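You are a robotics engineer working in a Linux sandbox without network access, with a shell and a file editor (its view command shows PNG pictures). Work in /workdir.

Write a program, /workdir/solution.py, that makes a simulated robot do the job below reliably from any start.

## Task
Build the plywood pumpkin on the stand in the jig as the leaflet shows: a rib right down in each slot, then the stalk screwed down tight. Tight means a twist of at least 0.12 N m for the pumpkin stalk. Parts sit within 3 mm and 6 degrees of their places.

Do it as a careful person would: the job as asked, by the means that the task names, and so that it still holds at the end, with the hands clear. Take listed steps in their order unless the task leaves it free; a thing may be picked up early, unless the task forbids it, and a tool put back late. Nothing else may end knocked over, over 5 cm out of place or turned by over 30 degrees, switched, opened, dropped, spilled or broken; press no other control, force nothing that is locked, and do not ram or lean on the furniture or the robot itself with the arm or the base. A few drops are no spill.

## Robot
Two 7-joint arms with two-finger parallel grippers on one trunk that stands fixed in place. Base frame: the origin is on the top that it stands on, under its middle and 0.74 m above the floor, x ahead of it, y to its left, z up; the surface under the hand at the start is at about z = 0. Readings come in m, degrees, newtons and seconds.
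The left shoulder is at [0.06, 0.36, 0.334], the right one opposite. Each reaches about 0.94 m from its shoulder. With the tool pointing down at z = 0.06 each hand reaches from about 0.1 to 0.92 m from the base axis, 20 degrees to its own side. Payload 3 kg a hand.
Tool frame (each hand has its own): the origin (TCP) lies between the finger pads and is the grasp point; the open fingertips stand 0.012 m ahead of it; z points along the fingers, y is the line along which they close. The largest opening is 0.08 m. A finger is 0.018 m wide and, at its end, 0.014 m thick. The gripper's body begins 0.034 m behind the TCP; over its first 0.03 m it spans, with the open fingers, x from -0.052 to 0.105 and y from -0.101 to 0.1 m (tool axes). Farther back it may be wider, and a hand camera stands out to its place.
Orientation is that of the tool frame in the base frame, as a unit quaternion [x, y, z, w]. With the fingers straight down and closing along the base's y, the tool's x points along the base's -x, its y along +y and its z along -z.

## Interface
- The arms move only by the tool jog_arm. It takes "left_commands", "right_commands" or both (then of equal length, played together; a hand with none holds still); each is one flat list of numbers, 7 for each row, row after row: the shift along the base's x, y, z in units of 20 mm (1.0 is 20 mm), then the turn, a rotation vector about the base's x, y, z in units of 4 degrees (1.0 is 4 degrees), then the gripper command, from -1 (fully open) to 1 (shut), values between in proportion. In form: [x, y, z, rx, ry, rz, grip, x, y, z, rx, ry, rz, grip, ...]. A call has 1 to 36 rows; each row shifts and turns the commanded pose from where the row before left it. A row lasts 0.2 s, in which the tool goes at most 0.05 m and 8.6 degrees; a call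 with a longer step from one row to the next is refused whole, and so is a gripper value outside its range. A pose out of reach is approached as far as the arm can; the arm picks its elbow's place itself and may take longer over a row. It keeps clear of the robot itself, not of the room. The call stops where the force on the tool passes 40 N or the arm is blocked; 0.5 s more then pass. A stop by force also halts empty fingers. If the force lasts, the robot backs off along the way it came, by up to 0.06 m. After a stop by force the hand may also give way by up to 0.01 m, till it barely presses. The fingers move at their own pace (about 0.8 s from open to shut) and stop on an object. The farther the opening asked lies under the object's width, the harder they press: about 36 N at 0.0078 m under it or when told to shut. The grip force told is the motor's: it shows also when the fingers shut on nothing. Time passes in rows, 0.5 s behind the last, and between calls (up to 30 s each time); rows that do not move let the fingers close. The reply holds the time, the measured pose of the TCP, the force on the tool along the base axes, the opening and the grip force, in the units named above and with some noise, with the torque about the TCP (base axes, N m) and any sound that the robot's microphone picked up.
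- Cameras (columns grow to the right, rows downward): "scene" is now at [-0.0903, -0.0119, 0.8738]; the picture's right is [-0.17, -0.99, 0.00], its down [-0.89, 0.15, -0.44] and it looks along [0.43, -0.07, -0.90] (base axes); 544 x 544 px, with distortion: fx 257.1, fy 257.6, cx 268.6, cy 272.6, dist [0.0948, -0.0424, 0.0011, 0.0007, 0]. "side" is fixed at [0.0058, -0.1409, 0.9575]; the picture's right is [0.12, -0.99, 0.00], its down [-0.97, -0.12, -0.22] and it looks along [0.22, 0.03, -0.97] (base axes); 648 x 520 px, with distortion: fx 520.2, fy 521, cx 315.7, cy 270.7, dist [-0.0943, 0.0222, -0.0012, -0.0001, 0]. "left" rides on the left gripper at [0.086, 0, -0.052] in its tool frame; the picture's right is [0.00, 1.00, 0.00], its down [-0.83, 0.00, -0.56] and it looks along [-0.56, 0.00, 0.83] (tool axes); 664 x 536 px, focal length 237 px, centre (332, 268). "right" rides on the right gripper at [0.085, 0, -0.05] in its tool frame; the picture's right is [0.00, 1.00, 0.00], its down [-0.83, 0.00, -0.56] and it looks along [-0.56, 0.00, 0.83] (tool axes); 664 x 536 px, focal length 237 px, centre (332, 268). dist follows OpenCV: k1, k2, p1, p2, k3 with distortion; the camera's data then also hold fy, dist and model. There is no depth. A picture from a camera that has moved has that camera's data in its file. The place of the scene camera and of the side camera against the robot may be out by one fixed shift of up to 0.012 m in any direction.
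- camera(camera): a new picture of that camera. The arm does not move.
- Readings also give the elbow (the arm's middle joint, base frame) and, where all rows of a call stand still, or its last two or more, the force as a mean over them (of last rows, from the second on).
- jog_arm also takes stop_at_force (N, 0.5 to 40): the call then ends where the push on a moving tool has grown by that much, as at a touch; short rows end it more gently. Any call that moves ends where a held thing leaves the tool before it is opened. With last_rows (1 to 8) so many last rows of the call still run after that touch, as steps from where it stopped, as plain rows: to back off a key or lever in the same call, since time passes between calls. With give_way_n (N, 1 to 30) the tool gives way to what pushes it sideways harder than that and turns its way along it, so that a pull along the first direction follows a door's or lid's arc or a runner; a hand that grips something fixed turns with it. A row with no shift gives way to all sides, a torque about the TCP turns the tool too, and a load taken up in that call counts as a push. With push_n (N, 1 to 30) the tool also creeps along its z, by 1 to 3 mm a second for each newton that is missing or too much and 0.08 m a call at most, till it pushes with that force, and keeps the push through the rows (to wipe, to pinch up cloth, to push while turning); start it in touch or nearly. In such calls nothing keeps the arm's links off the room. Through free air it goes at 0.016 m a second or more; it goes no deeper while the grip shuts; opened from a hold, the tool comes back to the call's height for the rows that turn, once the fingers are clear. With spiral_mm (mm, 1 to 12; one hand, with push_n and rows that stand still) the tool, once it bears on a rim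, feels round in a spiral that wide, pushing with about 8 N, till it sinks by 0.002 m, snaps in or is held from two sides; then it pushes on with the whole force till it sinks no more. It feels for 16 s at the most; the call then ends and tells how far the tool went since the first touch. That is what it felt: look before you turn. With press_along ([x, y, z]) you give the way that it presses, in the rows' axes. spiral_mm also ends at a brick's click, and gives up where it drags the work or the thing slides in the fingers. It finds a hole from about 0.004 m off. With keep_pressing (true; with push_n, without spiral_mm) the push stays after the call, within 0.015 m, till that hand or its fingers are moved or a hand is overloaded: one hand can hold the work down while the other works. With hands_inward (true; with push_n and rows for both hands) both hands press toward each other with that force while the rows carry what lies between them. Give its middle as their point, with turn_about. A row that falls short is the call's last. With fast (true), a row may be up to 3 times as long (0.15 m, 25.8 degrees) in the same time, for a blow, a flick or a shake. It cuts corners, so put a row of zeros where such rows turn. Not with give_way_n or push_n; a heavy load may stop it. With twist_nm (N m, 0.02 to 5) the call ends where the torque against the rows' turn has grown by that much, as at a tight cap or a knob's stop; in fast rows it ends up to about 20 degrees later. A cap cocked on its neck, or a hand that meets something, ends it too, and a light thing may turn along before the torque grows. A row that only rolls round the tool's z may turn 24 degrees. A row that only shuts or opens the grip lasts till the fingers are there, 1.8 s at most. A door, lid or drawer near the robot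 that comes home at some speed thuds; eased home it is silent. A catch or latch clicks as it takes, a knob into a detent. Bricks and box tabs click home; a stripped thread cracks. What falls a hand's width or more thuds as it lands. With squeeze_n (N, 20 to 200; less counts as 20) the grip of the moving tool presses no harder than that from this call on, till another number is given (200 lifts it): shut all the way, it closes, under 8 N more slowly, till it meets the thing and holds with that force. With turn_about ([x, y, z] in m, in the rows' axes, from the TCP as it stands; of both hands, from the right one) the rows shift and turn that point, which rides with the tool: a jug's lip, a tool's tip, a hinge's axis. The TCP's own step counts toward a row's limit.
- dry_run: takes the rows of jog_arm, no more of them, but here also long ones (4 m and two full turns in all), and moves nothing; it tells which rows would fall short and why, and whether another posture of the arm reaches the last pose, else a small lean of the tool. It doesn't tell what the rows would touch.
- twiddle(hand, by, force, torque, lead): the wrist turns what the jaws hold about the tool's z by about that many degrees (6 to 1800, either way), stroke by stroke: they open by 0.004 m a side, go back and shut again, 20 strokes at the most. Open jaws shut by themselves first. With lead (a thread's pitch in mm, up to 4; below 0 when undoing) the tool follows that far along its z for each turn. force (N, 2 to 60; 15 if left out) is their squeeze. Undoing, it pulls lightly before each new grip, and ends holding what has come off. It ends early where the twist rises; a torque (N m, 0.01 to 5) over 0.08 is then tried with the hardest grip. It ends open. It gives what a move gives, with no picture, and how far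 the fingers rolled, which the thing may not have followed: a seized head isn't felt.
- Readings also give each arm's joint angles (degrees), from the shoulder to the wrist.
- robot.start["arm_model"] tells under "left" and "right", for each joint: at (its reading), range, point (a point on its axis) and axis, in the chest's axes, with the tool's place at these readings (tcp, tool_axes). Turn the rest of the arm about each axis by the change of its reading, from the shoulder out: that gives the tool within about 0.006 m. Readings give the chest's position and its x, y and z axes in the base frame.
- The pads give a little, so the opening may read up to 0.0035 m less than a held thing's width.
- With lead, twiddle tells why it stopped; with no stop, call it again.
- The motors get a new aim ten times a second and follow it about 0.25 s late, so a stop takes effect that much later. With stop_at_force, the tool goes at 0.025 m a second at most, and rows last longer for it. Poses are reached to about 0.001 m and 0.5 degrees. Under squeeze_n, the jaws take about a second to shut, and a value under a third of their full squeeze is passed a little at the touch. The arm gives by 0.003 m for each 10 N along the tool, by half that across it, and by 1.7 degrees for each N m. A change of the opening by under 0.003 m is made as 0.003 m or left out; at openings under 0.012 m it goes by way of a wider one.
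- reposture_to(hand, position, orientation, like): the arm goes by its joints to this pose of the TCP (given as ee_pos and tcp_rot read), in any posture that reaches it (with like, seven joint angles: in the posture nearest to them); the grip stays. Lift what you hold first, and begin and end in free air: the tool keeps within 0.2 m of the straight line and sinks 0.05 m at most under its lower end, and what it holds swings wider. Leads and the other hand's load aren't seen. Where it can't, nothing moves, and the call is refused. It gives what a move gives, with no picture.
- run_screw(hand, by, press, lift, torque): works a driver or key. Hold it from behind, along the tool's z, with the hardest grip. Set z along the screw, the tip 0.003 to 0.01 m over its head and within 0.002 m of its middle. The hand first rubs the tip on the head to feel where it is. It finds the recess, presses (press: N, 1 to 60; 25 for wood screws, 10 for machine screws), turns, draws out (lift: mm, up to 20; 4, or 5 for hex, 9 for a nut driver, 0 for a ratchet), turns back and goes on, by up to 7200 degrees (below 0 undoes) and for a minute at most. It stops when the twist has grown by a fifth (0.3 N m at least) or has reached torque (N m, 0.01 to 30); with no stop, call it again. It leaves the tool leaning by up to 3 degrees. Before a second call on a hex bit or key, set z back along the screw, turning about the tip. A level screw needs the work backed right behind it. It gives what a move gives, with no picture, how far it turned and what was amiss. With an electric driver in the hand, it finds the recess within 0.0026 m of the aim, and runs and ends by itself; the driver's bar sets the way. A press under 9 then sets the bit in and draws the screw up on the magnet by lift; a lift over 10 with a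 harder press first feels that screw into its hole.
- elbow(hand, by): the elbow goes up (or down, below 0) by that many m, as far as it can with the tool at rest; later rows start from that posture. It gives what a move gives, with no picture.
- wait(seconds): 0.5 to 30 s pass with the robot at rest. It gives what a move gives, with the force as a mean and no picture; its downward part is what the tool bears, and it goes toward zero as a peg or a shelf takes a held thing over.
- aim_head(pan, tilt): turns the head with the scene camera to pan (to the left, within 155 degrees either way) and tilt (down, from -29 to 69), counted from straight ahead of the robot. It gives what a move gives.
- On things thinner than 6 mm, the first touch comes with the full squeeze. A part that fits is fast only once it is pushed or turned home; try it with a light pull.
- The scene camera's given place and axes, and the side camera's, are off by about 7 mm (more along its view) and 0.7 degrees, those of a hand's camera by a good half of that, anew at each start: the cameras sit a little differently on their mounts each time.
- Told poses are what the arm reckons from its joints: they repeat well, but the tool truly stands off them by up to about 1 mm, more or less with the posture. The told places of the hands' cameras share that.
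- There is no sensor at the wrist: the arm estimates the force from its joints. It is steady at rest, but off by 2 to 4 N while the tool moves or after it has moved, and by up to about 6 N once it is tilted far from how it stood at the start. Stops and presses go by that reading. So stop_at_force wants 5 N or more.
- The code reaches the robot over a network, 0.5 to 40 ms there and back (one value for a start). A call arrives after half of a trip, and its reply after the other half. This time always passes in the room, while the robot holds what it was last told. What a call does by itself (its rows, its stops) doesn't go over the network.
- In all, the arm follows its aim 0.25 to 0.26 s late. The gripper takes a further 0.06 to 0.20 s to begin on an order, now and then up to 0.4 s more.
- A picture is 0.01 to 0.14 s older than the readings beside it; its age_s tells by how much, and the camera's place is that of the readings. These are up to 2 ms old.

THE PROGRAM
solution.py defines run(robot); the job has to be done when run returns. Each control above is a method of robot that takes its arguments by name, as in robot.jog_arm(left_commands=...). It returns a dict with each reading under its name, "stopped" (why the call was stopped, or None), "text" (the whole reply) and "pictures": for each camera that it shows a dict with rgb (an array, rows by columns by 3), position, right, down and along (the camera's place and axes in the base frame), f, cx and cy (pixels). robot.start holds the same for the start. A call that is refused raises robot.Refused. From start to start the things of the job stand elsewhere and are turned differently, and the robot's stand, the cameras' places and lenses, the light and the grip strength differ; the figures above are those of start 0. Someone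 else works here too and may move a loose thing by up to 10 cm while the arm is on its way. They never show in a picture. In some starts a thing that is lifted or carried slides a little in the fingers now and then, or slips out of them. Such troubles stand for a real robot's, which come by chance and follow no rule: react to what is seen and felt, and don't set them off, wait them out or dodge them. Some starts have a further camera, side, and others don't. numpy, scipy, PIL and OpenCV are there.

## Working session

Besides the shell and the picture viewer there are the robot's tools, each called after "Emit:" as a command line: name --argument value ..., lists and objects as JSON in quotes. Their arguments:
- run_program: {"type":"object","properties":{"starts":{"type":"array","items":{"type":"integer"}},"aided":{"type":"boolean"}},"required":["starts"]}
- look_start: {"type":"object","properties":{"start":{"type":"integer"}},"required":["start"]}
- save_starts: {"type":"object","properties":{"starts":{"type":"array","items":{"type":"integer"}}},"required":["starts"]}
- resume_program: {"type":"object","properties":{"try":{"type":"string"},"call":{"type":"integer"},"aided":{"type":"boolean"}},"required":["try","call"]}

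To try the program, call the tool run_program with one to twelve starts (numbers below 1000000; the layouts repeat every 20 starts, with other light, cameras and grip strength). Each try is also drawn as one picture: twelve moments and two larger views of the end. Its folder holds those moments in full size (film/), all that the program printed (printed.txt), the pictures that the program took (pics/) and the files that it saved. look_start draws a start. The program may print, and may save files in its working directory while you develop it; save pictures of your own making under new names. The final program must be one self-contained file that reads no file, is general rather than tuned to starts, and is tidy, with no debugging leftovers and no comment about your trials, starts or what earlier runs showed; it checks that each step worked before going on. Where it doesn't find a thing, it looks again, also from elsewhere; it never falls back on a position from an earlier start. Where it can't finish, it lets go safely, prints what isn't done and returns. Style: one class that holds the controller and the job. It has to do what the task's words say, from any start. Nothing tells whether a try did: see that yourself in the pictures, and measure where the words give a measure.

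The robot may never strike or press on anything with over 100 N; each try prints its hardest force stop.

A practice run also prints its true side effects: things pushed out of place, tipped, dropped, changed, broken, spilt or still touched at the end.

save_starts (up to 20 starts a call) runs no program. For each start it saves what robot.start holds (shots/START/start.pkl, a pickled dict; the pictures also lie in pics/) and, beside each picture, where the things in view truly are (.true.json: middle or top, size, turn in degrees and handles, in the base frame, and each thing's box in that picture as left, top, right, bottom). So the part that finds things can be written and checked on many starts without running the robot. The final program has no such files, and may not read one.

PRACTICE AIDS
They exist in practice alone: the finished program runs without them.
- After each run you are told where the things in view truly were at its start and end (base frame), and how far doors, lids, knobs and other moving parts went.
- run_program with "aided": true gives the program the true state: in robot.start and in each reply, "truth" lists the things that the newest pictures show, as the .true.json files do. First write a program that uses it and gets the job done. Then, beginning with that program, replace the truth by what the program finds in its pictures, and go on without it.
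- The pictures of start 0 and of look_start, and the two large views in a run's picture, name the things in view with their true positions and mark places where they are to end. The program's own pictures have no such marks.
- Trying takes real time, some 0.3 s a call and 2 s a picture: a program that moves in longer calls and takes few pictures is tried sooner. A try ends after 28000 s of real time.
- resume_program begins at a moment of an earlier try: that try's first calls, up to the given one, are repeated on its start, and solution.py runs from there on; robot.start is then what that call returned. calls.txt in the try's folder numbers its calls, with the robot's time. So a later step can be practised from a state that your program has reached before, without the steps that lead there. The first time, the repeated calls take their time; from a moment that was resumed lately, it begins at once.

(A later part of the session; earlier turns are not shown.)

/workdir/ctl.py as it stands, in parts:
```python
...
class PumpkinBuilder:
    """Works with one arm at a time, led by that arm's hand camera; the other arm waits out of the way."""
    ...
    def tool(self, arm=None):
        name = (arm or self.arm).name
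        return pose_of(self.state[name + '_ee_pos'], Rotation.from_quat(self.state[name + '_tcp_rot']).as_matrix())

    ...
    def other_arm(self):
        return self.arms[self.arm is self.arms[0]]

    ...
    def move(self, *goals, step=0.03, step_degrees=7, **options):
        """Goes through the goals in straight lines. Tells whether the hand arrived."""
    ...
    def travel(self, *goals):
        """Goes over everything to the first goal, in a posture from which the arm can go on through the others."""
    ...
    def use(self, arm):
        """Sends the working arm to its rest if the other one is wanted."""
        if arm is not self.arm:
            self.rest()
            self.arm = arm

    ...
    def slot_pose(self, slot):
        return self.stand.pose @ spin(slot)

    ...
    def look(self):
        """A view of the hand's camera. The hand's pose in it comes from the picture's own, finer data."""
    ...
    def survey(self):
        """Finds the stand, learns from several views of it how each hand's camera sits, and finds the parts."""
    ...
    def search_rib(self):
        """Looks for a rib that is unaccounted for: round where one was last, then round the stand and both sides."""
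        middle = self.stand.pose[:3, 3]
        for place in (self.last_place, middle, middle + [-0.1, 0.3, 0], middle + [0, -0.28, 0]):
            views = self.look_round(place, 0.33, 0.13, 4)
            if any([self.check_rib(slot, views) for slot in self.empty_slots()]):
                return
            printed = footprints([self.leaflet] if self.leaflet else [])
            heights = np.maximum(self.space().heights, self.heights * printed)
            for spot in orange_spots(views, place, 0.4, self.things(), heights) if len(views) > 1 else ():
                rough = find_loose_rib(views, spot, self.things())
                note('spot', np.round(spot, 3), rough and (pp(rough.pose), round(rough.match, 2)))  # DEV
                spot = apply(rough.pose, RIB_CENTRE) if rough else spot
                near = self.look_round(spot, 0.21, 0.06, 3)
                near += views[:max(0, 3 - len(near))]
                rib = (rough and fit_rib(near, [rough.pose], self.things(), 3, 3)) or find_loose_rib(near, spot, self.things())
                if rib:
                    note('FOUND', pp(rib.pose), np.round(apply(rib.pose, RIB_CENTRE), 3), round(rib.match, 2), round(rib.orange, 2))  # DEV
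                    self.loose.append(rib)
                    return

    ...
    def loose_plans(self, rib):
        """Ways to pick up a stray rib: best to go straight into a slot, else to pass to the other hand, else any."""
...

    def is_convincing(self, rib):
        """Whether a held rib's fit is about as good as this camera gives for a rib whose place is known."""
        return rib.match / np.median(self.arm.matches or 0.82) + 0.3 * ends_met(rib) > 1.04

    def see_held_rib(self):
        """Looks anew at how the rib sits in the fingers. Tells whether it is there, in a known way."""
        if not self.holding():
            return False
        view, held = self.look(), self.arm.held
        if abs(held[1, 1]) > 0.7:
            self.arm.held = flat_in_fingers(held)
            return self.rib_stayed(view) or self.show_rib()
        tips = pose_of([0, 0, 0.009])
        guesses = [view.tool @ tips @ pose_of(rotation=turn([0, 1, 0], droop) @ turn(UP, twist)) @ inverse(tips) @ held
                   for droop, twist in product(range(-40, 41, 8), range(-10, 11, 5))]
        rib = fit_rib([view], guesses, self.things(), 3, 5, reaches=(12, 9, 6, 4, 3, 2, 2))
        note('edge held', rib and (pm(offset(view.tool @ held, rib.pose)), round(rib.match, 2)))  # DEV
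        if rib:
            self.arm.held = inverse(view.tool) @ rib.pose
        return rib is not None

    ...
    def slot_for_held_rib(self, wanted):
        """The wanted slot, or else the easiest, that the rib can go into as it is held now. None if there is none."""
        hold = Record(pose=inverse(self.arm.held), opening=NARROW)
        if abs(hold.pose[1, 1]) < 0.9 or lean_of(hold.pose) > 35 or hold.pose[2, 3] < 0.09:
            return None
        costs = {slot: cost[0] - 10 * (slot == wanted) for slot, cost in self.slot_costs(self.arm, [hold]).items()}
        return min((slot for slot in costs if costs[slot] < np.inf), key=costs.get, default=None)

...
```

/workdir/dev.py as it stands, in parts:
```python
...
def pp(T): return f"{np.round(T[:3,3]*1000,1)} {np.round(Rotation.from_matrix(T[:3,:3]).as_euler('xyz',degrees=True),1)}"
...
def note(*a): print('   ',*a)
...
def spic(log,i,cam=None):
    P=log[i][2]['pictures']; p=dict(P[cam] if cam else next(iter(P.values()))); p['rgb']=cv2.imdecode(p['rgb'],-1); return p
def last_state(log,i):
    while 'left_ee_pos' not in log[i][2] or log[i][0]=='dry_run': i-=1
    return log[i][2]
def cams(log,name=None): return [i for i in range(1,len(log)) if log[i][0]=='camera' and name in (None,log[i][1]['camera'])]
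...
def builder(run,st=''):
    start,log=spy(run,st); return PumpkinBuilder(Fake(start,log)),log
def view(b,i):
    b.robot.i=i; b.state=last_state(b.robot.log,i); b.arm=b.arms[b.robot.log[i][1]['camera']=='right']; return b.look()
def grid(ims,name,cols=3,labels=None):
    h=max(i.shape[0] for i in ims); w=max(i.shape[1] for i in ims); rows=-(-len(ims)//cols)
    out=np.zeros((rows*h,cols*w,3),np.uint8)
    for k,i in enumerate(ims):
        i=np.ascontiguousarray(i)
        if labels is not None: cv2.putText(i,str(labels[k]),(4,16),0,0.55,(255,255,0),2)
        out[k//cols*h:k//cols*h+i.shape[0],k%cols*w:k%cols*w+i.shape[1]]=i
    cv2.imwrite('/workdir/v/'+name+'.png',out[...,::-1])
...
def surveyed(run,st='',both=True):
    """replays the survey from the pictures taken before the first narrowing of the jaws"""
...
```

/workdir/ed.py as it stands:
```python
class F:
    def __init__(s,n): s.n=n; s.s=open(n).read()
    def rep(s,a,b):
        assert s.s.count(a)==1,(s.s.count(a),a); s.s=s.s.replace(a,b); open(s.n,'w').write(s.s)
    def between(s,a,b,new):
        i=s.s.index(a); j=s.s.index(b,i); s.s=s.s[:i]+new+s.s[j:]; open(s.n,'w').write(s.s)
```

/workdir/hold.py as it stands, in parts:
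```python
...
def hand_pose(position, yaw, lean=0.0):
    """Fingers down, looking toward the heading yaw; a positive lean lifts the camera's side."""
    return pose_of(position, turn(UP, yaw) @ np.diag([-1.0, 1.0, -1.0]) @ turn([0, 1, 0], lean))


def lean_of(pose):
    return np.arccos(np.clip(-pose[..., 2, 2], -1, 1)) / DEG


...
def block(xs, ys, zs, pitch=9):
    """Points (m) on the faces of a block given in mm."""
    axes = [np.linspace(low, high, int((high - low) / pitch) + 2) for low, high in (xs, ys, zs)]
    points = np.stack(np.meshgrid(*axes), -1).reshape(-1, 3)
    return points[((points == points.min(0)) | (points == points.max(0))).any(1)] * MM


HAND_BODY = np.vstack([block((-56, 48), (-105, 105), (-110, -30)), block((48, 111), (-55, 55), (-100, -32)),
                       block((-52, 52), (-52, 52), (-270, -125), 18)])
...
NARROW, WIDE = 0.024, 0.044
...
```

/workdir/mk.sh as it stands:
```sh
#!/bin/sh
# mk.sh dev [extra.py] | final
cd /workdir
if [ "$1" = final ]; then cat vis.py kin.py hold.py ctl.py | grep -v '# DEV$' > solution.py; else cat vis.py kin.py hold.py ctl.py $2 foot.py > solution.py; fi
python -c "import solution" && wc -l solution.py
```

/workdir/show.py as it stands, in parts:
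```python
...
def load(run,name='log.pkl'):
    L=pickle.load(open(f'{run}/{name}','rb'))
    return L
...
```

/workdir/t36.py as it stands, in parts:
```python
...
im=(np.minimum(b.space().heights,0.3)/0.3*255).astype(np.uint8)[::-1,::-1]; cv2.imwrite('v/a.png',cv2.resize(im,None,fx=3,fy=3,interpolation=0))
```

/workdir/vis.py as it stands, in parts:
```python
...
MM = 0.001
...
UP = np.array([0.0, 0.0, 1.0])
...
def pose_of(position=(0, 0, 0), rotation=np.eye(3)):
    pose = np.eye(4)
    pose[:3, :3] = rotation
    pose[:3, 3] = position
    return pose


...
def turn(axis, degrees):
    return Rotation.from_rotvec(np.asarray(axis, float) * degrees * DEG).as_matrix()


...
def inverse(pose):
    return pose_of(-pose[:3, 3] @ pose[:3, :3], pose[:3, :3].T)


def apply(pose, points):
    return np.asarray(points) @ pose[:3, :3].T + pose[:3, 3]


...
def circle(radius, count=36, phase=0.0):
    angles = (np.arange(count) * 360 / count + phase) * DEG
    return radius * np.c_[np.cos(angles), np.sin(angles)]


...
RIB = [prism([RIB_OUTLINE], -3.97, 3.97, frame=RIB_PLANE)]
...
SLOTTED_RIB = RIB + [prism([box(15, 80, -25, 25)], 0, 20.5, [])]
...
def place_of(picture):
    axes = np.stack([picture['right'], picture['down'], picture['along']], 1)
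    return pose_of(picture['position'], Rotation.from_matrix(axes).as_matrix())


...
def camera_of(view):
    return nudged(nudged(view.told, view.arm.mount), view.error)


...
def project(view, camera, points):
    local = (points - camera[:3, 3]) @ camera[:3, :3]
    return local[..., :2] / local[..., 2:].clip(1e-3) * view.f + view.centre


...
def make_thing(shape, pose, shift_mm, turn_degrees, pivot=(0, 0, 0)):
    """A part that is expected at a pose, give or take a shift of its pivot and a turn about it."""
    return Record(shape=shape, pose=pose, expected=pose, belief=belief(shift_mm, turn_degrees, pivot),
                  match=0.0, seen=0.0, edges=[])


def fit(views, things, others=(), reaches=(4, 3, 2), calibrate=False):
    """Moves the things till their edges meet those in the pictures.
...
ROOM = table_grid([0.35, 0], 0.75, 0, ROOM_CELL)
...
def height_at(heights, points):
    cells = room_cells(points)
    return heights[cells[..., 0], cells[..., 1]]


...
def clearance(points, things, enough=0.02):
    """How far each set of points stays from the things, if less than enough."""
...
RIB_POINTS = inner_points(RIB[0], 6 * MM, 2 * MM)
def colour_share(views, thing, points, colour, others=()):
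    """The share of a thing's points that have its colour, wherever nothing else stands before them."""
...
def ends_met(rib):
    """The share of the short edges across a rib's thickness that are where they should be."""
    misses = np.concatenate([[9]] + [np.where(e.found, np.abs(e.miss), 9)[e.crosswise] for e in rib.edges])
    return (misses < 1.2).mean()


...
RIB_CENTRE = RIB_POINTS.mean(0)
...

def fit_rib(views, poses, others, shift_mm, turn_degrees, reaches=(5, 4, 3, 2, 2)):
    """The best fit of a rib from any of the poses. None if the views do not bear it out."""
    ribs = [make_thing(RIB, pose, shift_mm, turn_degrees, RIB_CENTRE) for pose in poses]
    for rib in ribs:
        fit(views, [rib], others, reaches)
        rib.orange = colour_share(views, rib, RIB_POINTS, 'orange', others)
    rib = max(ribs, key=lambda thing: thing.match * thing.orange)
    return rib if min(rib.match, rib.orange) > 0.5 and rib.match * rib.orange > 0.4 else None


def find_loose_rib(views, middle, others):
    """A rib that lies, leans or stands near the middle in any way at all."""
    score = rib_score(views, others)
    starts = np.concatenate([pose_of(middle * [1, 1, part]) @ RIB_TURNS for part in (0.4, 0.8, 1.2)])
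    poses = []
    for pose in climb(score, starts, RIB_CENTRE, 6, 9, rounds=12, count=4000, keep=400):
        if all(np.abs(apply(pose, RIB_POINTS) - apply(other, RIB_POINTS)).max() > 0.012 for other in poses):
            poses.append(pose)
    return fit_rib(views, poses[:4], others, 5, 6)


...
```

View /workdir/v/a.png

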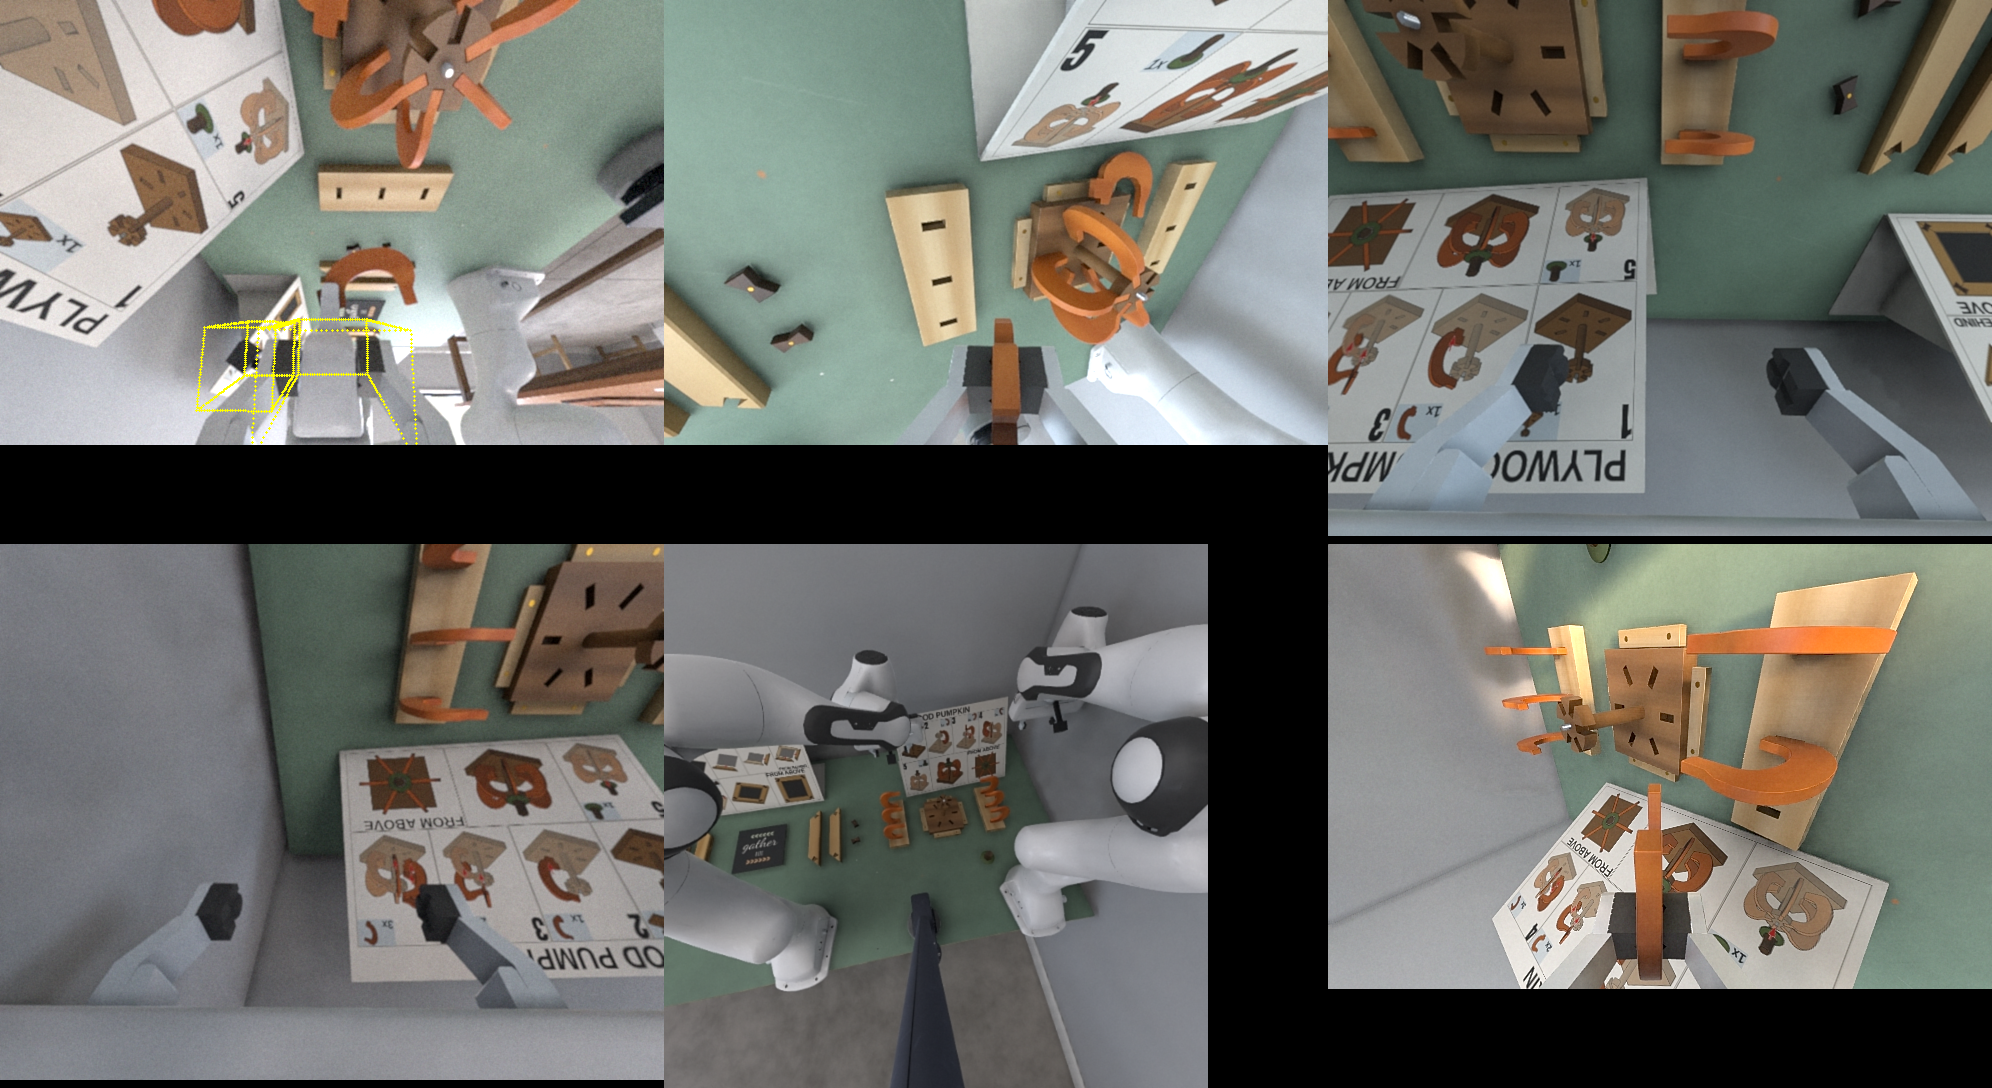

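```bash
cd /workdir && cat > ex9.py <<'E'


def run(robot):
    b = PumpkinBuilder(robot)
    b.survey()
    left, right = b.arms
    b.use(left)
    b.travel(hand_pose([0.30, 0.2, 0.27], -90))
    b.arm = right
    for z, back, lean in ((0.33, 0.24, -46), (0.24, 0.22, -70)):
        b.arm = right
        goal = hand_pose([0.30, 0.2, z], 90, lean) @ pose_of([0.065, 0, -back])
        ok = b.travel(goal)
        note('GO', ok, pp(goal))
        for yaw in (-90, -45, 0, 45, 90, 45, 0, -45, -90, -135, -180, -135, -90):
            b.arm = left
            b.move(hand_pose([0.30, 0.2, 0.27], yaw))
            b.arm = right
            b.look()
E
./mk.sh dev ex9.py && python - <<'E'
from dev import *
for z, back, lean in ((0.33, 0.24, -46), (0.24, 0.22, -70)):
    g=hand_pose([0.30, 0.2, z], 90, lean) @ pose_of([0.065, 0, -back]); print(pp(g), g[:3,2], apply(g,[0.085,0,-0.05]), g[:3,:3]@[-0.56,0,0.83])
E
```

```text
1972 solution.py
[300.  -17.8 450. ] [180.  46. -90.] [ 0.          0.7193398  -0.69465837] [ 0.3        -0.1128073   0.42354996] [ 0.          0.98606072 -0.17373616]
[300.  -29.  254.2] [180.  70. -90.] [ 0.          0.93969262 -0.34202014] [ 0.3        -0.10502003  0.19139155] [0.         0.97147616 0.24235115]
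```

Emit:
run_program --starts '[65]' --aided true

```text
start 65: the program ran to its end; ended at 146 s after 150 calls; force stops 0; side effects: none; picture: runs/024_start65/film.png
truly, at the start (base frame, m): pumpkin rib middle [0.3, 0.051, 0.067], turned 90.0 degrees; pumpkin rib middle [0.365, 0.051, 0.067], turned 90.0 degrees; pumpkin rib middle [0.43, 0.051, 0.067], turned 90.0 degrees; pumpkin rib middle [0.3, -0.321, 0.067], turned -90.0 degrees; pumpkin rib middle [0.365, -0.321, 0.067], turned -90.0 degrees; pumpkin rib middle [0.43, -0.321, 0.067], turned -90.0 degrees; pumpkin stalk middle [0.19, -0.218, 0.021], turned 80.0 degrees; pumpkin leaflet middle [0.584, -0.048, 0.133], turned -83.0 degrees; bow-tie wedge middle [0.395, 0.2, 0.007], turned -20.0 degrees; slotted oak stand middle [0.365, -0.135, 0.064], turned -90.0 degrees; bow-tie wedge middle [0.325, 0.2, 0.007], turned -120.0 degrees
truly, at the end (base frame, m): pumpkin rib middle [0.3, 0.051, 0.067], turned 90.0 degrees; pumpkin rib middle [0.365, 0.051, 0.067], turned 90.0 degrees; pumpkin rib middle [0.43, 0.051, 0.067], turned 90.0 degrees; pumpkin rib middle [0.3, -0.321, 0.067], turned -90.0 degrees; pumpkin rib middle [0.365, -0.321, 0.067], turned -90.0 degrees; pumpkin rib middle [0.43, -0.321, 0.067], turned -90.0 degrees; pumpkin stalk middle [0.19, -0.218, 0.021], turned 80.0 degrees; bow-tie wedge middle [0.325, 0.2, 0.007], turned -120.0 degrees; slotted oak stand middle [0.365, -0.135, 0.064], turned -90.0 degrees; grooved frame rail middle [0.36, 0.27, 0.011], turned 0.0 degrees; bow-tie wedge middle [0.395, 0.2, 0.007], turned -20.0 degrees; grooved frame rail middle [0.36, 0.34, 0.011], turned 0.0 degrees; pumpkin leaflet middle [0.584, -0.048, 0.133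], turned -83.0 degrees; small lettered chalkboard middle [0.36, 0.525, 0.008], turned -90.0 degrees
-0.3751 GO GO pecks 0
```

```bash
cd /workdir && grep GO runs/024*/trace.txt; cat > t2.py <<'E'
from dev import *
b,L=builder('024','65')
c=cams(L,'right')[-26:]
b.arms[1].mount=np.zeros(6)
def over(i,boxes,crop=(150,110,520,400),s=1.7):
    v=view(b,i); im=spic(L,i)['rgb'][:445].copy(); im=(255*(im/255*1.2).clip(0,1)**0.9).astype(np.uint8)
    x0,y0,x1,y1=crop; im=cv2.resize(im[y0:y1,x0:x1],None,fx=s,fy=s,interpolation=cv2.INTER_CUBIC)
    T=b.tool(b.other_arm()); cam=camera_of(v)
    for (xs,ys,zs) in boxes:
        C=np.array(list(product(xs,ys,zs)))*MM
        for a in range(8):
            for k in (1,2,4):
                if a&k: continue
                p,q=(project(v,cam,apply(T,C[[a,a|k]]))-[x0,y0]+.5)*s
                cv2.line(im,tuple(p.astype(int)),tuple(q.astype(int)),(255,255,0),1,cv2.LINE_AA)
    return im
if __name__=='__main__':
    B=(((-56, 48), (-105, 105), (-110, -30)),((48, 111), (-55, 55), (-100, -32)))
    grid([over(c[k],B,(150,150,520,440)) for k in (0,2,4,13,15,17,14,16,23)],'a',3)
E
python t2.py
```

```text
    GO True [300.  -17.8 450. ] [180.  46. -90.]
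    GO True [300.  -29.  254.2] [180.  70. -90.]
```

View /workdir/v/a.png

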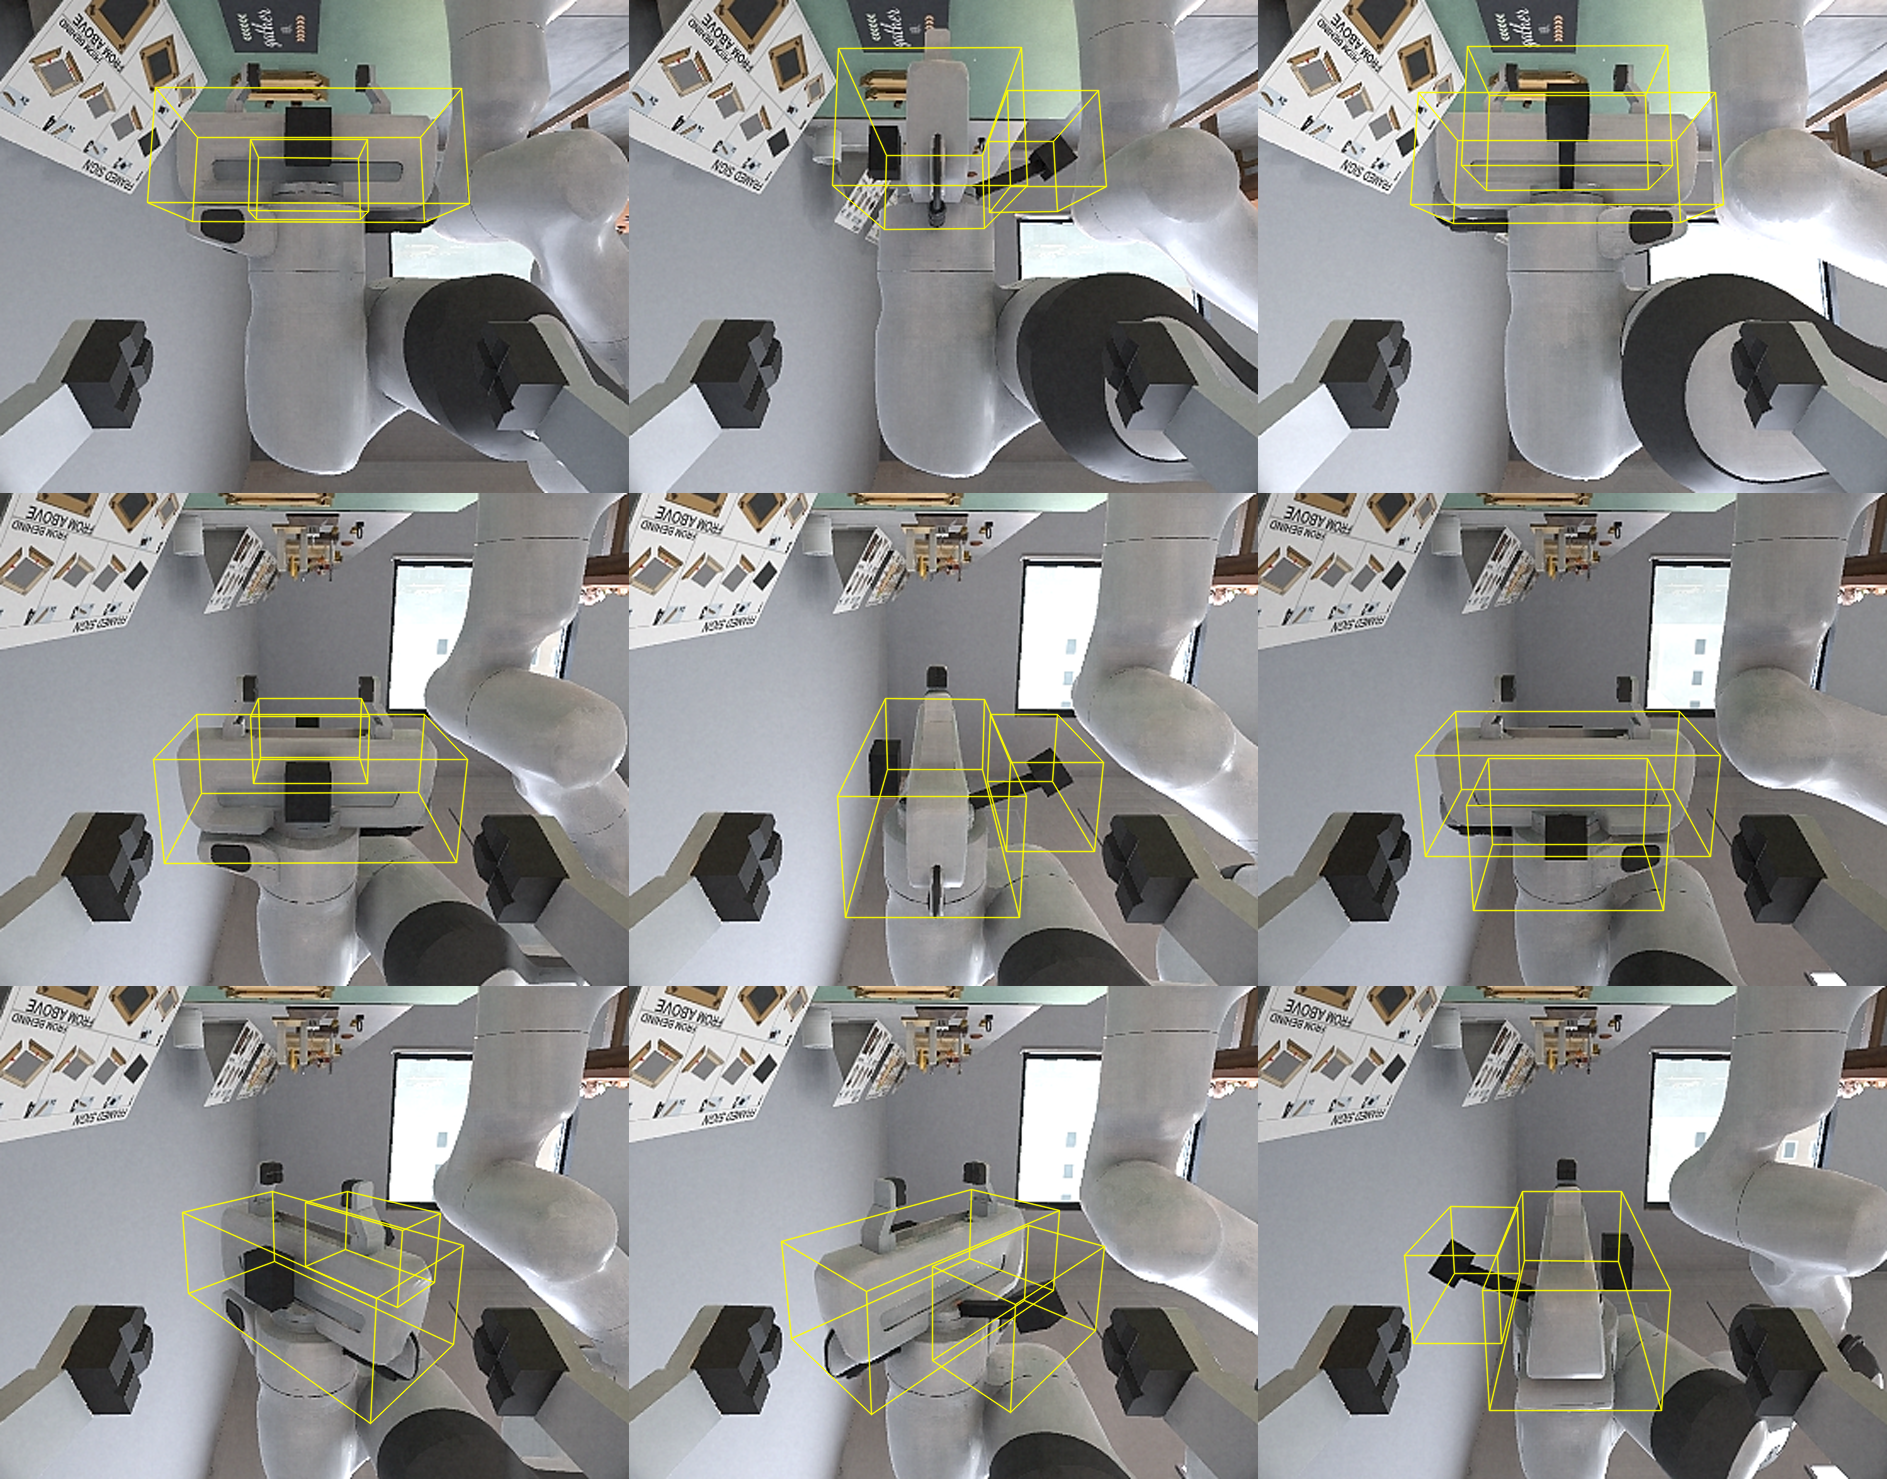

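```bash
cd /workdir && cat > t3.py <<'E'
from t2 import *
B=(((-24,24),(-105,105),(-70,-32)),((-29,29),(-107,107),(-140,-70)),((-56,-24),(-22,22),(-82,-29)),((66,110),(-22,22),(-80,-31)),((24,66),(-12,12),(-100,-52)),((-50,50),(-50,50),(-270,-103)))
grid([over(c[k],B,(200,165,470,385),2.3) for k in (0,2,4,13,15,17,14,16,23)],'a',3)
E
python t3.py
```

```text
(no output)
```

View /workdir/v/a.png

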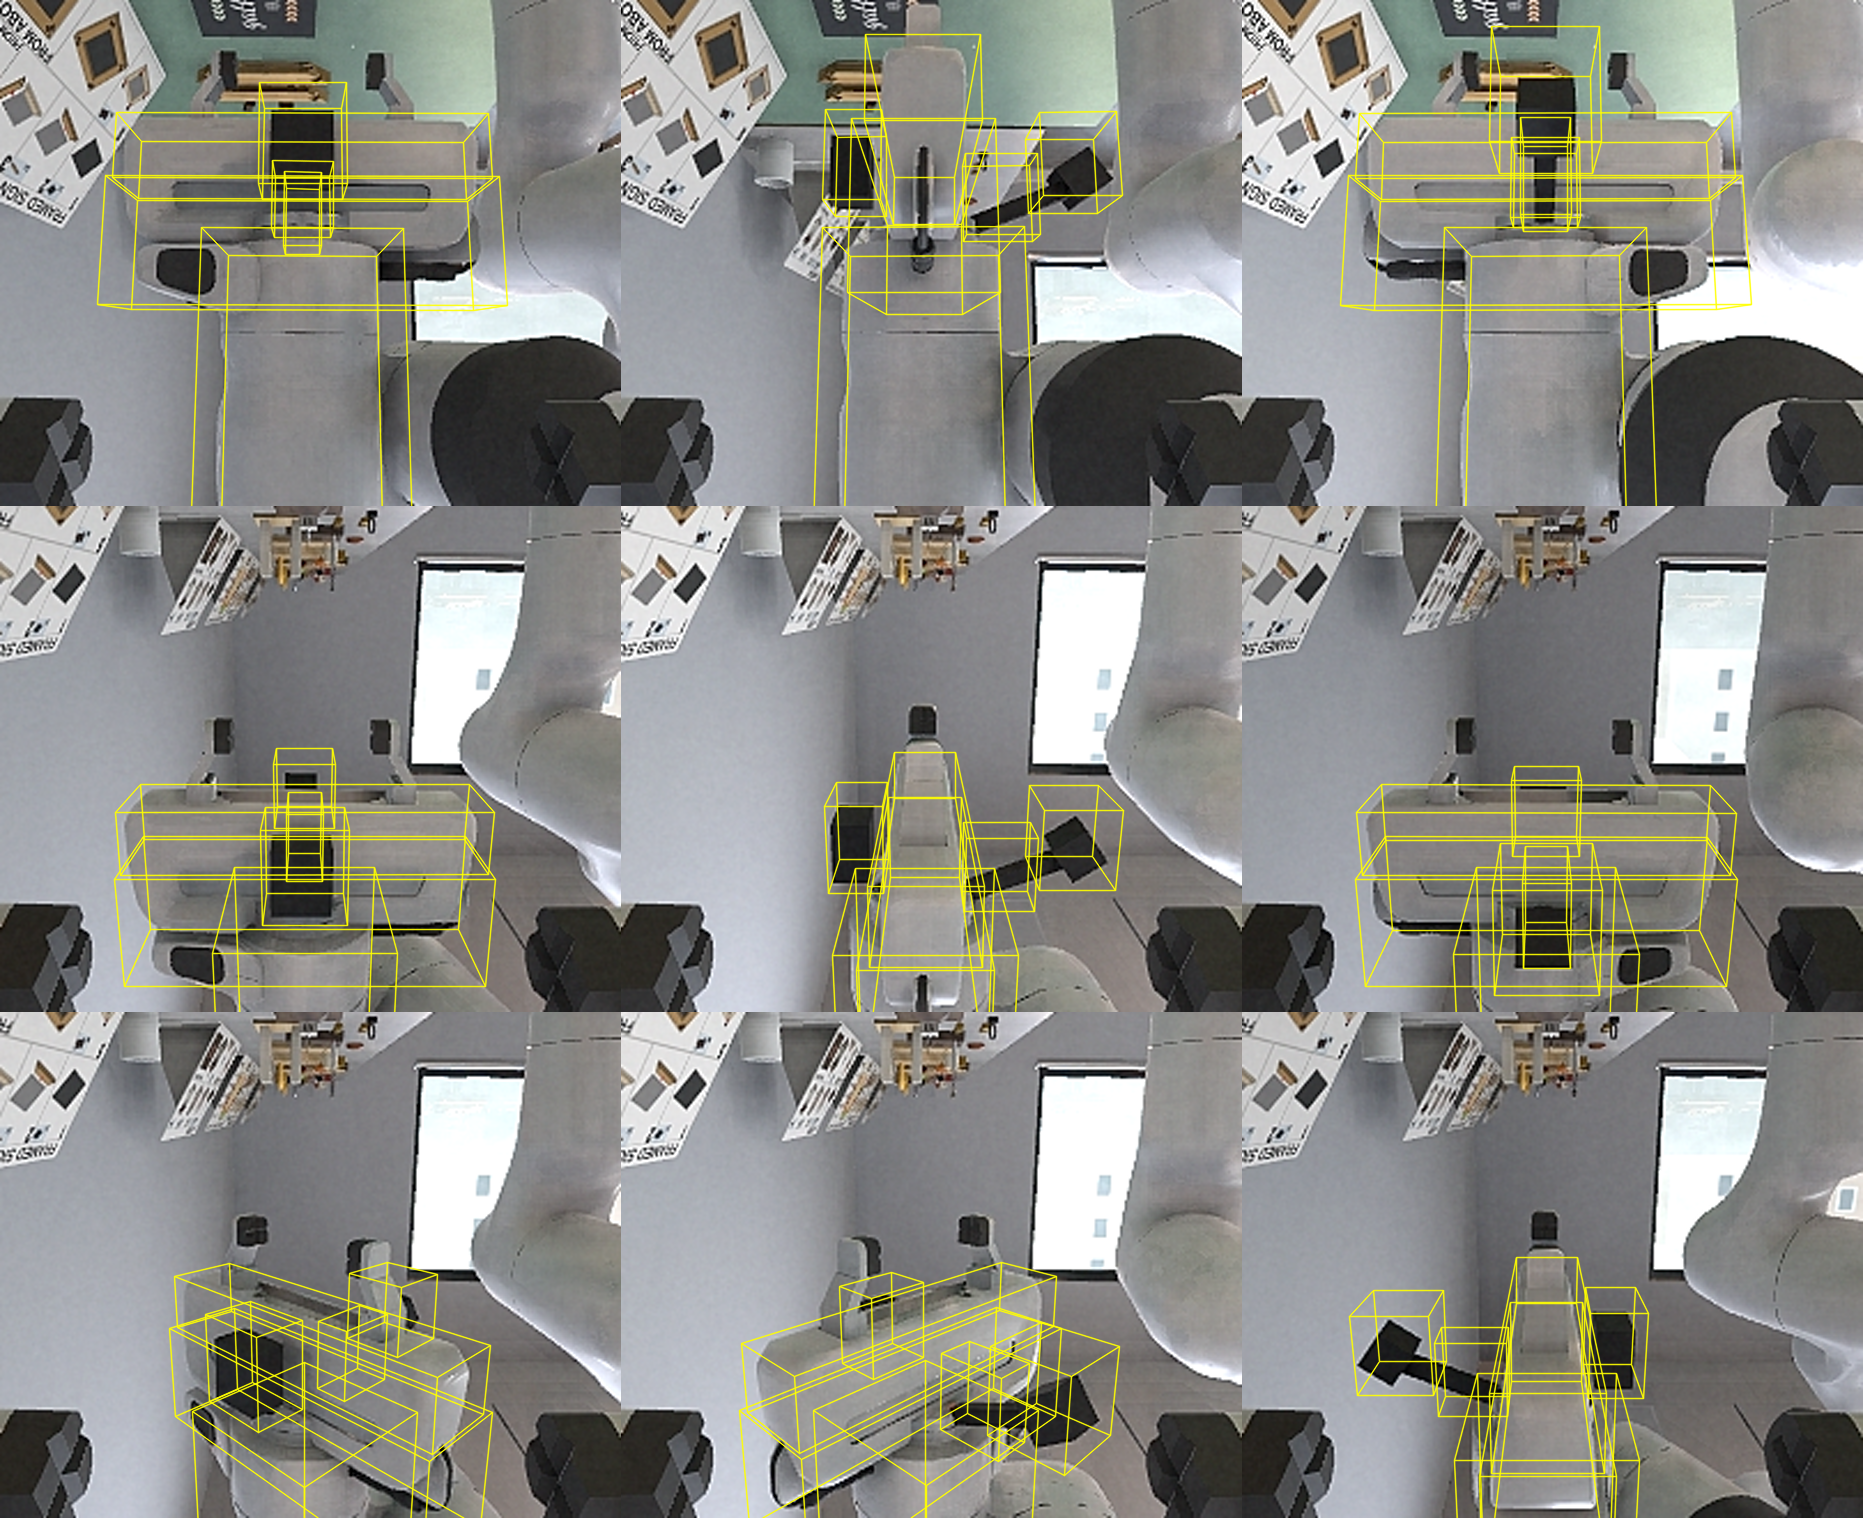

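```bash
cd /workdir && python - <<'E'
import pickle,glob,numpy as np
from dev import *
E=[]
for f in sorted(glob.glob('shots/*/start.pkl')):
    s=pickle.load(open(f,'rb'))
    for n in('left','right'):
        T=pose_of(s[n+'_ee_pos'],Rotation.from_quat(s[n+'_tcp_rot']).as_matrix()); E.append((inverse(T)@place_of(s['pictures'][n]))[:3,3]*1000)
E=np.array(E); print(len(E),E.min(0),E.max(0))
from ed import F
F('hold.py').between("HAND_BODY = ","@cache","""# The hand's body in two tiers, the block on its back, the camera, the camera's arm and the wrist.
HAND_BODY = np.vstack([block((-24, 24), (-105, 105), (-70, -32)), block((-29, 29), (-107, 107), (-140, -78), 12),
                       block((-56, -30), (-22, 22), (-82, -29)), block((66, 112), (-23, 23), (-80, -31)),
                       block((30, 60), (-12, 12), (-100, -52)), block((-50, 50), (-50, 50), (-270, -103), 16)])


""")
f=F('vis.py')
f.between("def fit_rib(","def find_loose_rib",'''def laid_flat(pose):
    """The rib's pose with one face on the table."""
    level = Rotation.align_vectors([UP], [pose[:3, 1] * np.sign(pose[2, 1])])[0].as_matrix() @ pose[:3, :3]
    return pose_of([*apply(pose, RIB_CENTRE)[:2], 4 * MM], level) @ pose_of(-RIB_CENTRE)


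def fit_rib(views, poses, others, shift_mm, turn_degrees, reaches=(5, 4, 3, 2, 2)):
    """The best fit of a rib from any of the poses. None if the views do not bear it out."""
    ribs = []
    for pose in poses:
        rib = make_thing(RIB, pose, shift_mm, turn_degrees, RIB_CENTRE)
        fit(views, [rib], others, reaches)
        if apply(rib.pose, RIB_POINTS)[:, 2].max() < 0.011:
            rib = make_thing(RIB, laid_flat(rib.pose), [3, 0.3, 3], [0.2, 3, 0.2], RIB_CENTRE)
            fit(views, [rib], others, reaches)
        rib.merit = rib.match + colour_share(views, rib, RIB_POINTS, 'orange', others) / 2
        ribs.append(rib)
    rib = max(ribs, key=lambda thing: thing.merit)
    return rib if rib.match > 0.5 and rib.merit > 0.85 else None


''')
f=F('ctl.py')
f.rep("round(rib.orange, 2))  # DEV","round(rib.merit, 2))  # DEV")
f.between("    def is_convincing(","    def see_held_rib",'''    def held_by_top(self):
        """Whether the rib is held in a way that may do to put it into a slot."""
        hold = inverse(self.arm.held)
        return abs(hold[1, 1]) > 0.9 and lean_of(hold) < 35 and hold[2, 3] > 0.09

    def is_convincing(self, rib):
        """Whether a held rib's fit is about as good as this camera gives for a rib whose place is known."""
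        merit = rib.match / np.median(self.arm.matches or 0.82) + 0.3 * ends_met(rib)
        return merit > (1.04 if self.held_by_top() else 0.85)

''')
f.rep("""        hold = Record(pose=inverse(self.arm.held), opening=NARROW)
        if abs(hold.pose[1, 1]) < 0.9 or lean_of(hold.pose) > 35 or hold.pose[2, 3] < 0.09:
            return None
""","""        if not self.held_by_top():
            return None
        hold = Record(pose=inverse(self.arm.held), opening=NARROW)
""")
E
cat > cov.py <<'E'
from dev import *
import sys
def P(s):
    v=[float(x) for x in s.replace('[',' ').replace(']',' ').split()]
    return pose_of(np.array(v[:3])*MM,Rotation.from_euler('xyz',v[3:],degrees=True).as_matrix())
def setup(run,st,seated,keep):
    b,L=surveyed(run,st)
    b.racked=[r for r in b.racked if keep(r)]
    for s in seated: b.seated[s]=Record(shape=SLOTTED_RIB,pose=b.slot_pose(s))
    return b,L
if __name__=='__main__':
    print(len(HAND_BODY))
    b,L=setup('023','62',[30,90,150],lambda r:r.pose[1,3]<-0.2 and r.pose[0,3]<0.4)
    for i in cams(L):
        if 175<i<=212: view(b,i)
    b.state=L[3][2] if 'left_ee_pos' in L[3][2] else b.state
    rib=Record(shape=RIB,pose=P('[ 406.5 -117.1 40.8] [96.9 17.6 -8. ]')); b.loose=[rib]
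    t=time.time(); pl=b.loose_plans(rib); print(time.time()-t)
    b,L=setup('023','65',[30,90,150,330,270],lambda r:False)
    for i in cams(L):
        if 424<i<=467: view(b,i)
    rib=Record(shape=RIB,pose=P('[ 56.1 -259.7 4.2] [90 0 49.9]')); b.loose=[rib]
    pl=b.loose_plans(rib)
    for p in sorted(pl,key=lambda p:p.cost)[:8]: print(p.arm.name,round(p.cost,1),pp(p.pose@p.hold.pose))
E
python cov.py
```

```text
40 [ 83.09603241  -1.32689915 -52.1       ] [ 87.1          1.         -47.93240794]
1912
    survey 10 [-2.6  0.2  8.6] [-0.4 -0.3 -0.6] [ 364.2 -135.1    0. ] [-0.   0.  -0.1] [0.9, 0.96, 0.93, 0.94, 0.94, 0.95, 0.95] [ 174.4 -256.9   -0.3] [-0.  -0.1 28.9] ('[ 491.4 -217.8    0.4] [-0.  -0.1  3.4]', 0.92) [0.66, 0.49]
    loose plans 6 [35.7 36.5 36.7 36.7]
2.4258551597595215
    survey 10 [3.2 0.2 6.7] [0.2 0.1 0.1] [ 364.9 -135.     0. ] [0.  0.  0.1] [0.94, 0.97, 0.95, 0.94, 0.96, 0.95, 0.97] [ 190.6 -218.2   -0.2] [-0.1 -0.1 15.5] ('[488.4 -59.9   0.8] [-0.  -0.1  7.5]', 0.93) [0.65, 0.49]
    loose plans 7 [48.2 49.7 51.2 53.9]
left 48.2 [ 171.6 -298.    15.7] [180.   22.   49.9]
left 49.7 [ 104.6 -240.9   15.7] [180.   22.   49.9]
left 51.2 [ 171.4 -298.2   14.8] [180.   12.   49.9]
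left 53.9 [ 104.5 -241.1   14.8] [180.   12.   49.9]
left 54.5 [ 170.9 -298.8   13.2] [180.    0.   49.9]
left 57.4 [ 178.  -286.5   13.2] [180.    0.   81.9]
left 57.4 [ 178.  -286.5   13.2] [-180.     0.   -98.1]
```

```bash
cd /workdir && cat > cov2.py <<'E'
from cov import *
import dev
dev.note=lambda *a:None
b,L=setup('023','62',[30,90,150],lambda r:r.pose[1,3]<-0.2)
for i in cams(L):
    if 175<i<=212 or 455<i<500: view(b,i)
rng=np.random.default_rng(int(sys.argv[1])); out=[]
space=b.space()
while len(out)<90:
    c=np.r_[rng.uniform(0.0,0.56),rng.uniform(-0.47,0.3),0.004]
    pose=pose_of(c,turn(UP,rng.uniform(0,360))@turn([1,0,0],rng.choice([90,-90])))@pose_of(-RIB_CENTRE)
    pts=apply(pose,RIB_POINTS)
    if clearance(pts,space.things)<0.002 or height_at(space.heights,pts).max()>0.05 or min(np.linalg.norm(pts[:,:2]-k[:2],axis=1).min() for k in b.columns[:2])<0.075 or np.linalg.norm(pts[:,:2],axis=1).min()<0.05: continue
    rib=Record(shape=RIB,pose=pose); b.loose=[rib]
    pl=b.loose_plans(rib); out.append((pose,min([p.cost for p in pl],default=999),len(pl)))
pickle.dump((out,space.heights),open(f'cov{sys.argv[1]}.pkl','wb'))
E
(OMP_NUM_THREADS=1 python cov2.py 0 >/dev/null & OMP_NUM_THREADS=1 python cov2.py 1 > /dev/null; wait); cat > cov3.py <<'E'
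from dev import *
out=[];
for k in (0,1):
    o,H=pickle.load(open(f'cov{k}.pkl','rb')); out+=o
S=1300
px=lambda p:(np.c_[(0.4-p[:,1])*S,(0.65-p[:,0])*S]).astype(np.int32)
im=np.full((int(.75*S),int(.95*S),3),255,np.uint8)
for p,h in zip(ROOM.reshape(-1,3),H.ravel()):
    if h>0: cv2.circle(im,tuple(px(p[None])[0]),5,(int(200-min(h,.3)*500),)*3,-1)
for pose,c,n in out:
    col=(255,0,0) if c>900 else (255,160,0) if c>50 else (0,0,255) if c>33 else (0,170,0)
    cv2.polylines(im,[px(apply(pose,RIB[0].corners[0]))],True,col,2 if c>50 else 1)
for c in ((0.06,-0.36),(0,0),(0.365,-0.135)): cv2.circle(im,tuple(px(np.array([c]))[0]),60,(0,0,0),2)
cv2.imwrite('v/a.png',im[...,::-1]); print(np.histogram([c for _,c,_ in out],[0,33,50,900,1000])[0])
E
python cov3.py
```

```text
[119  43   8  10]
```

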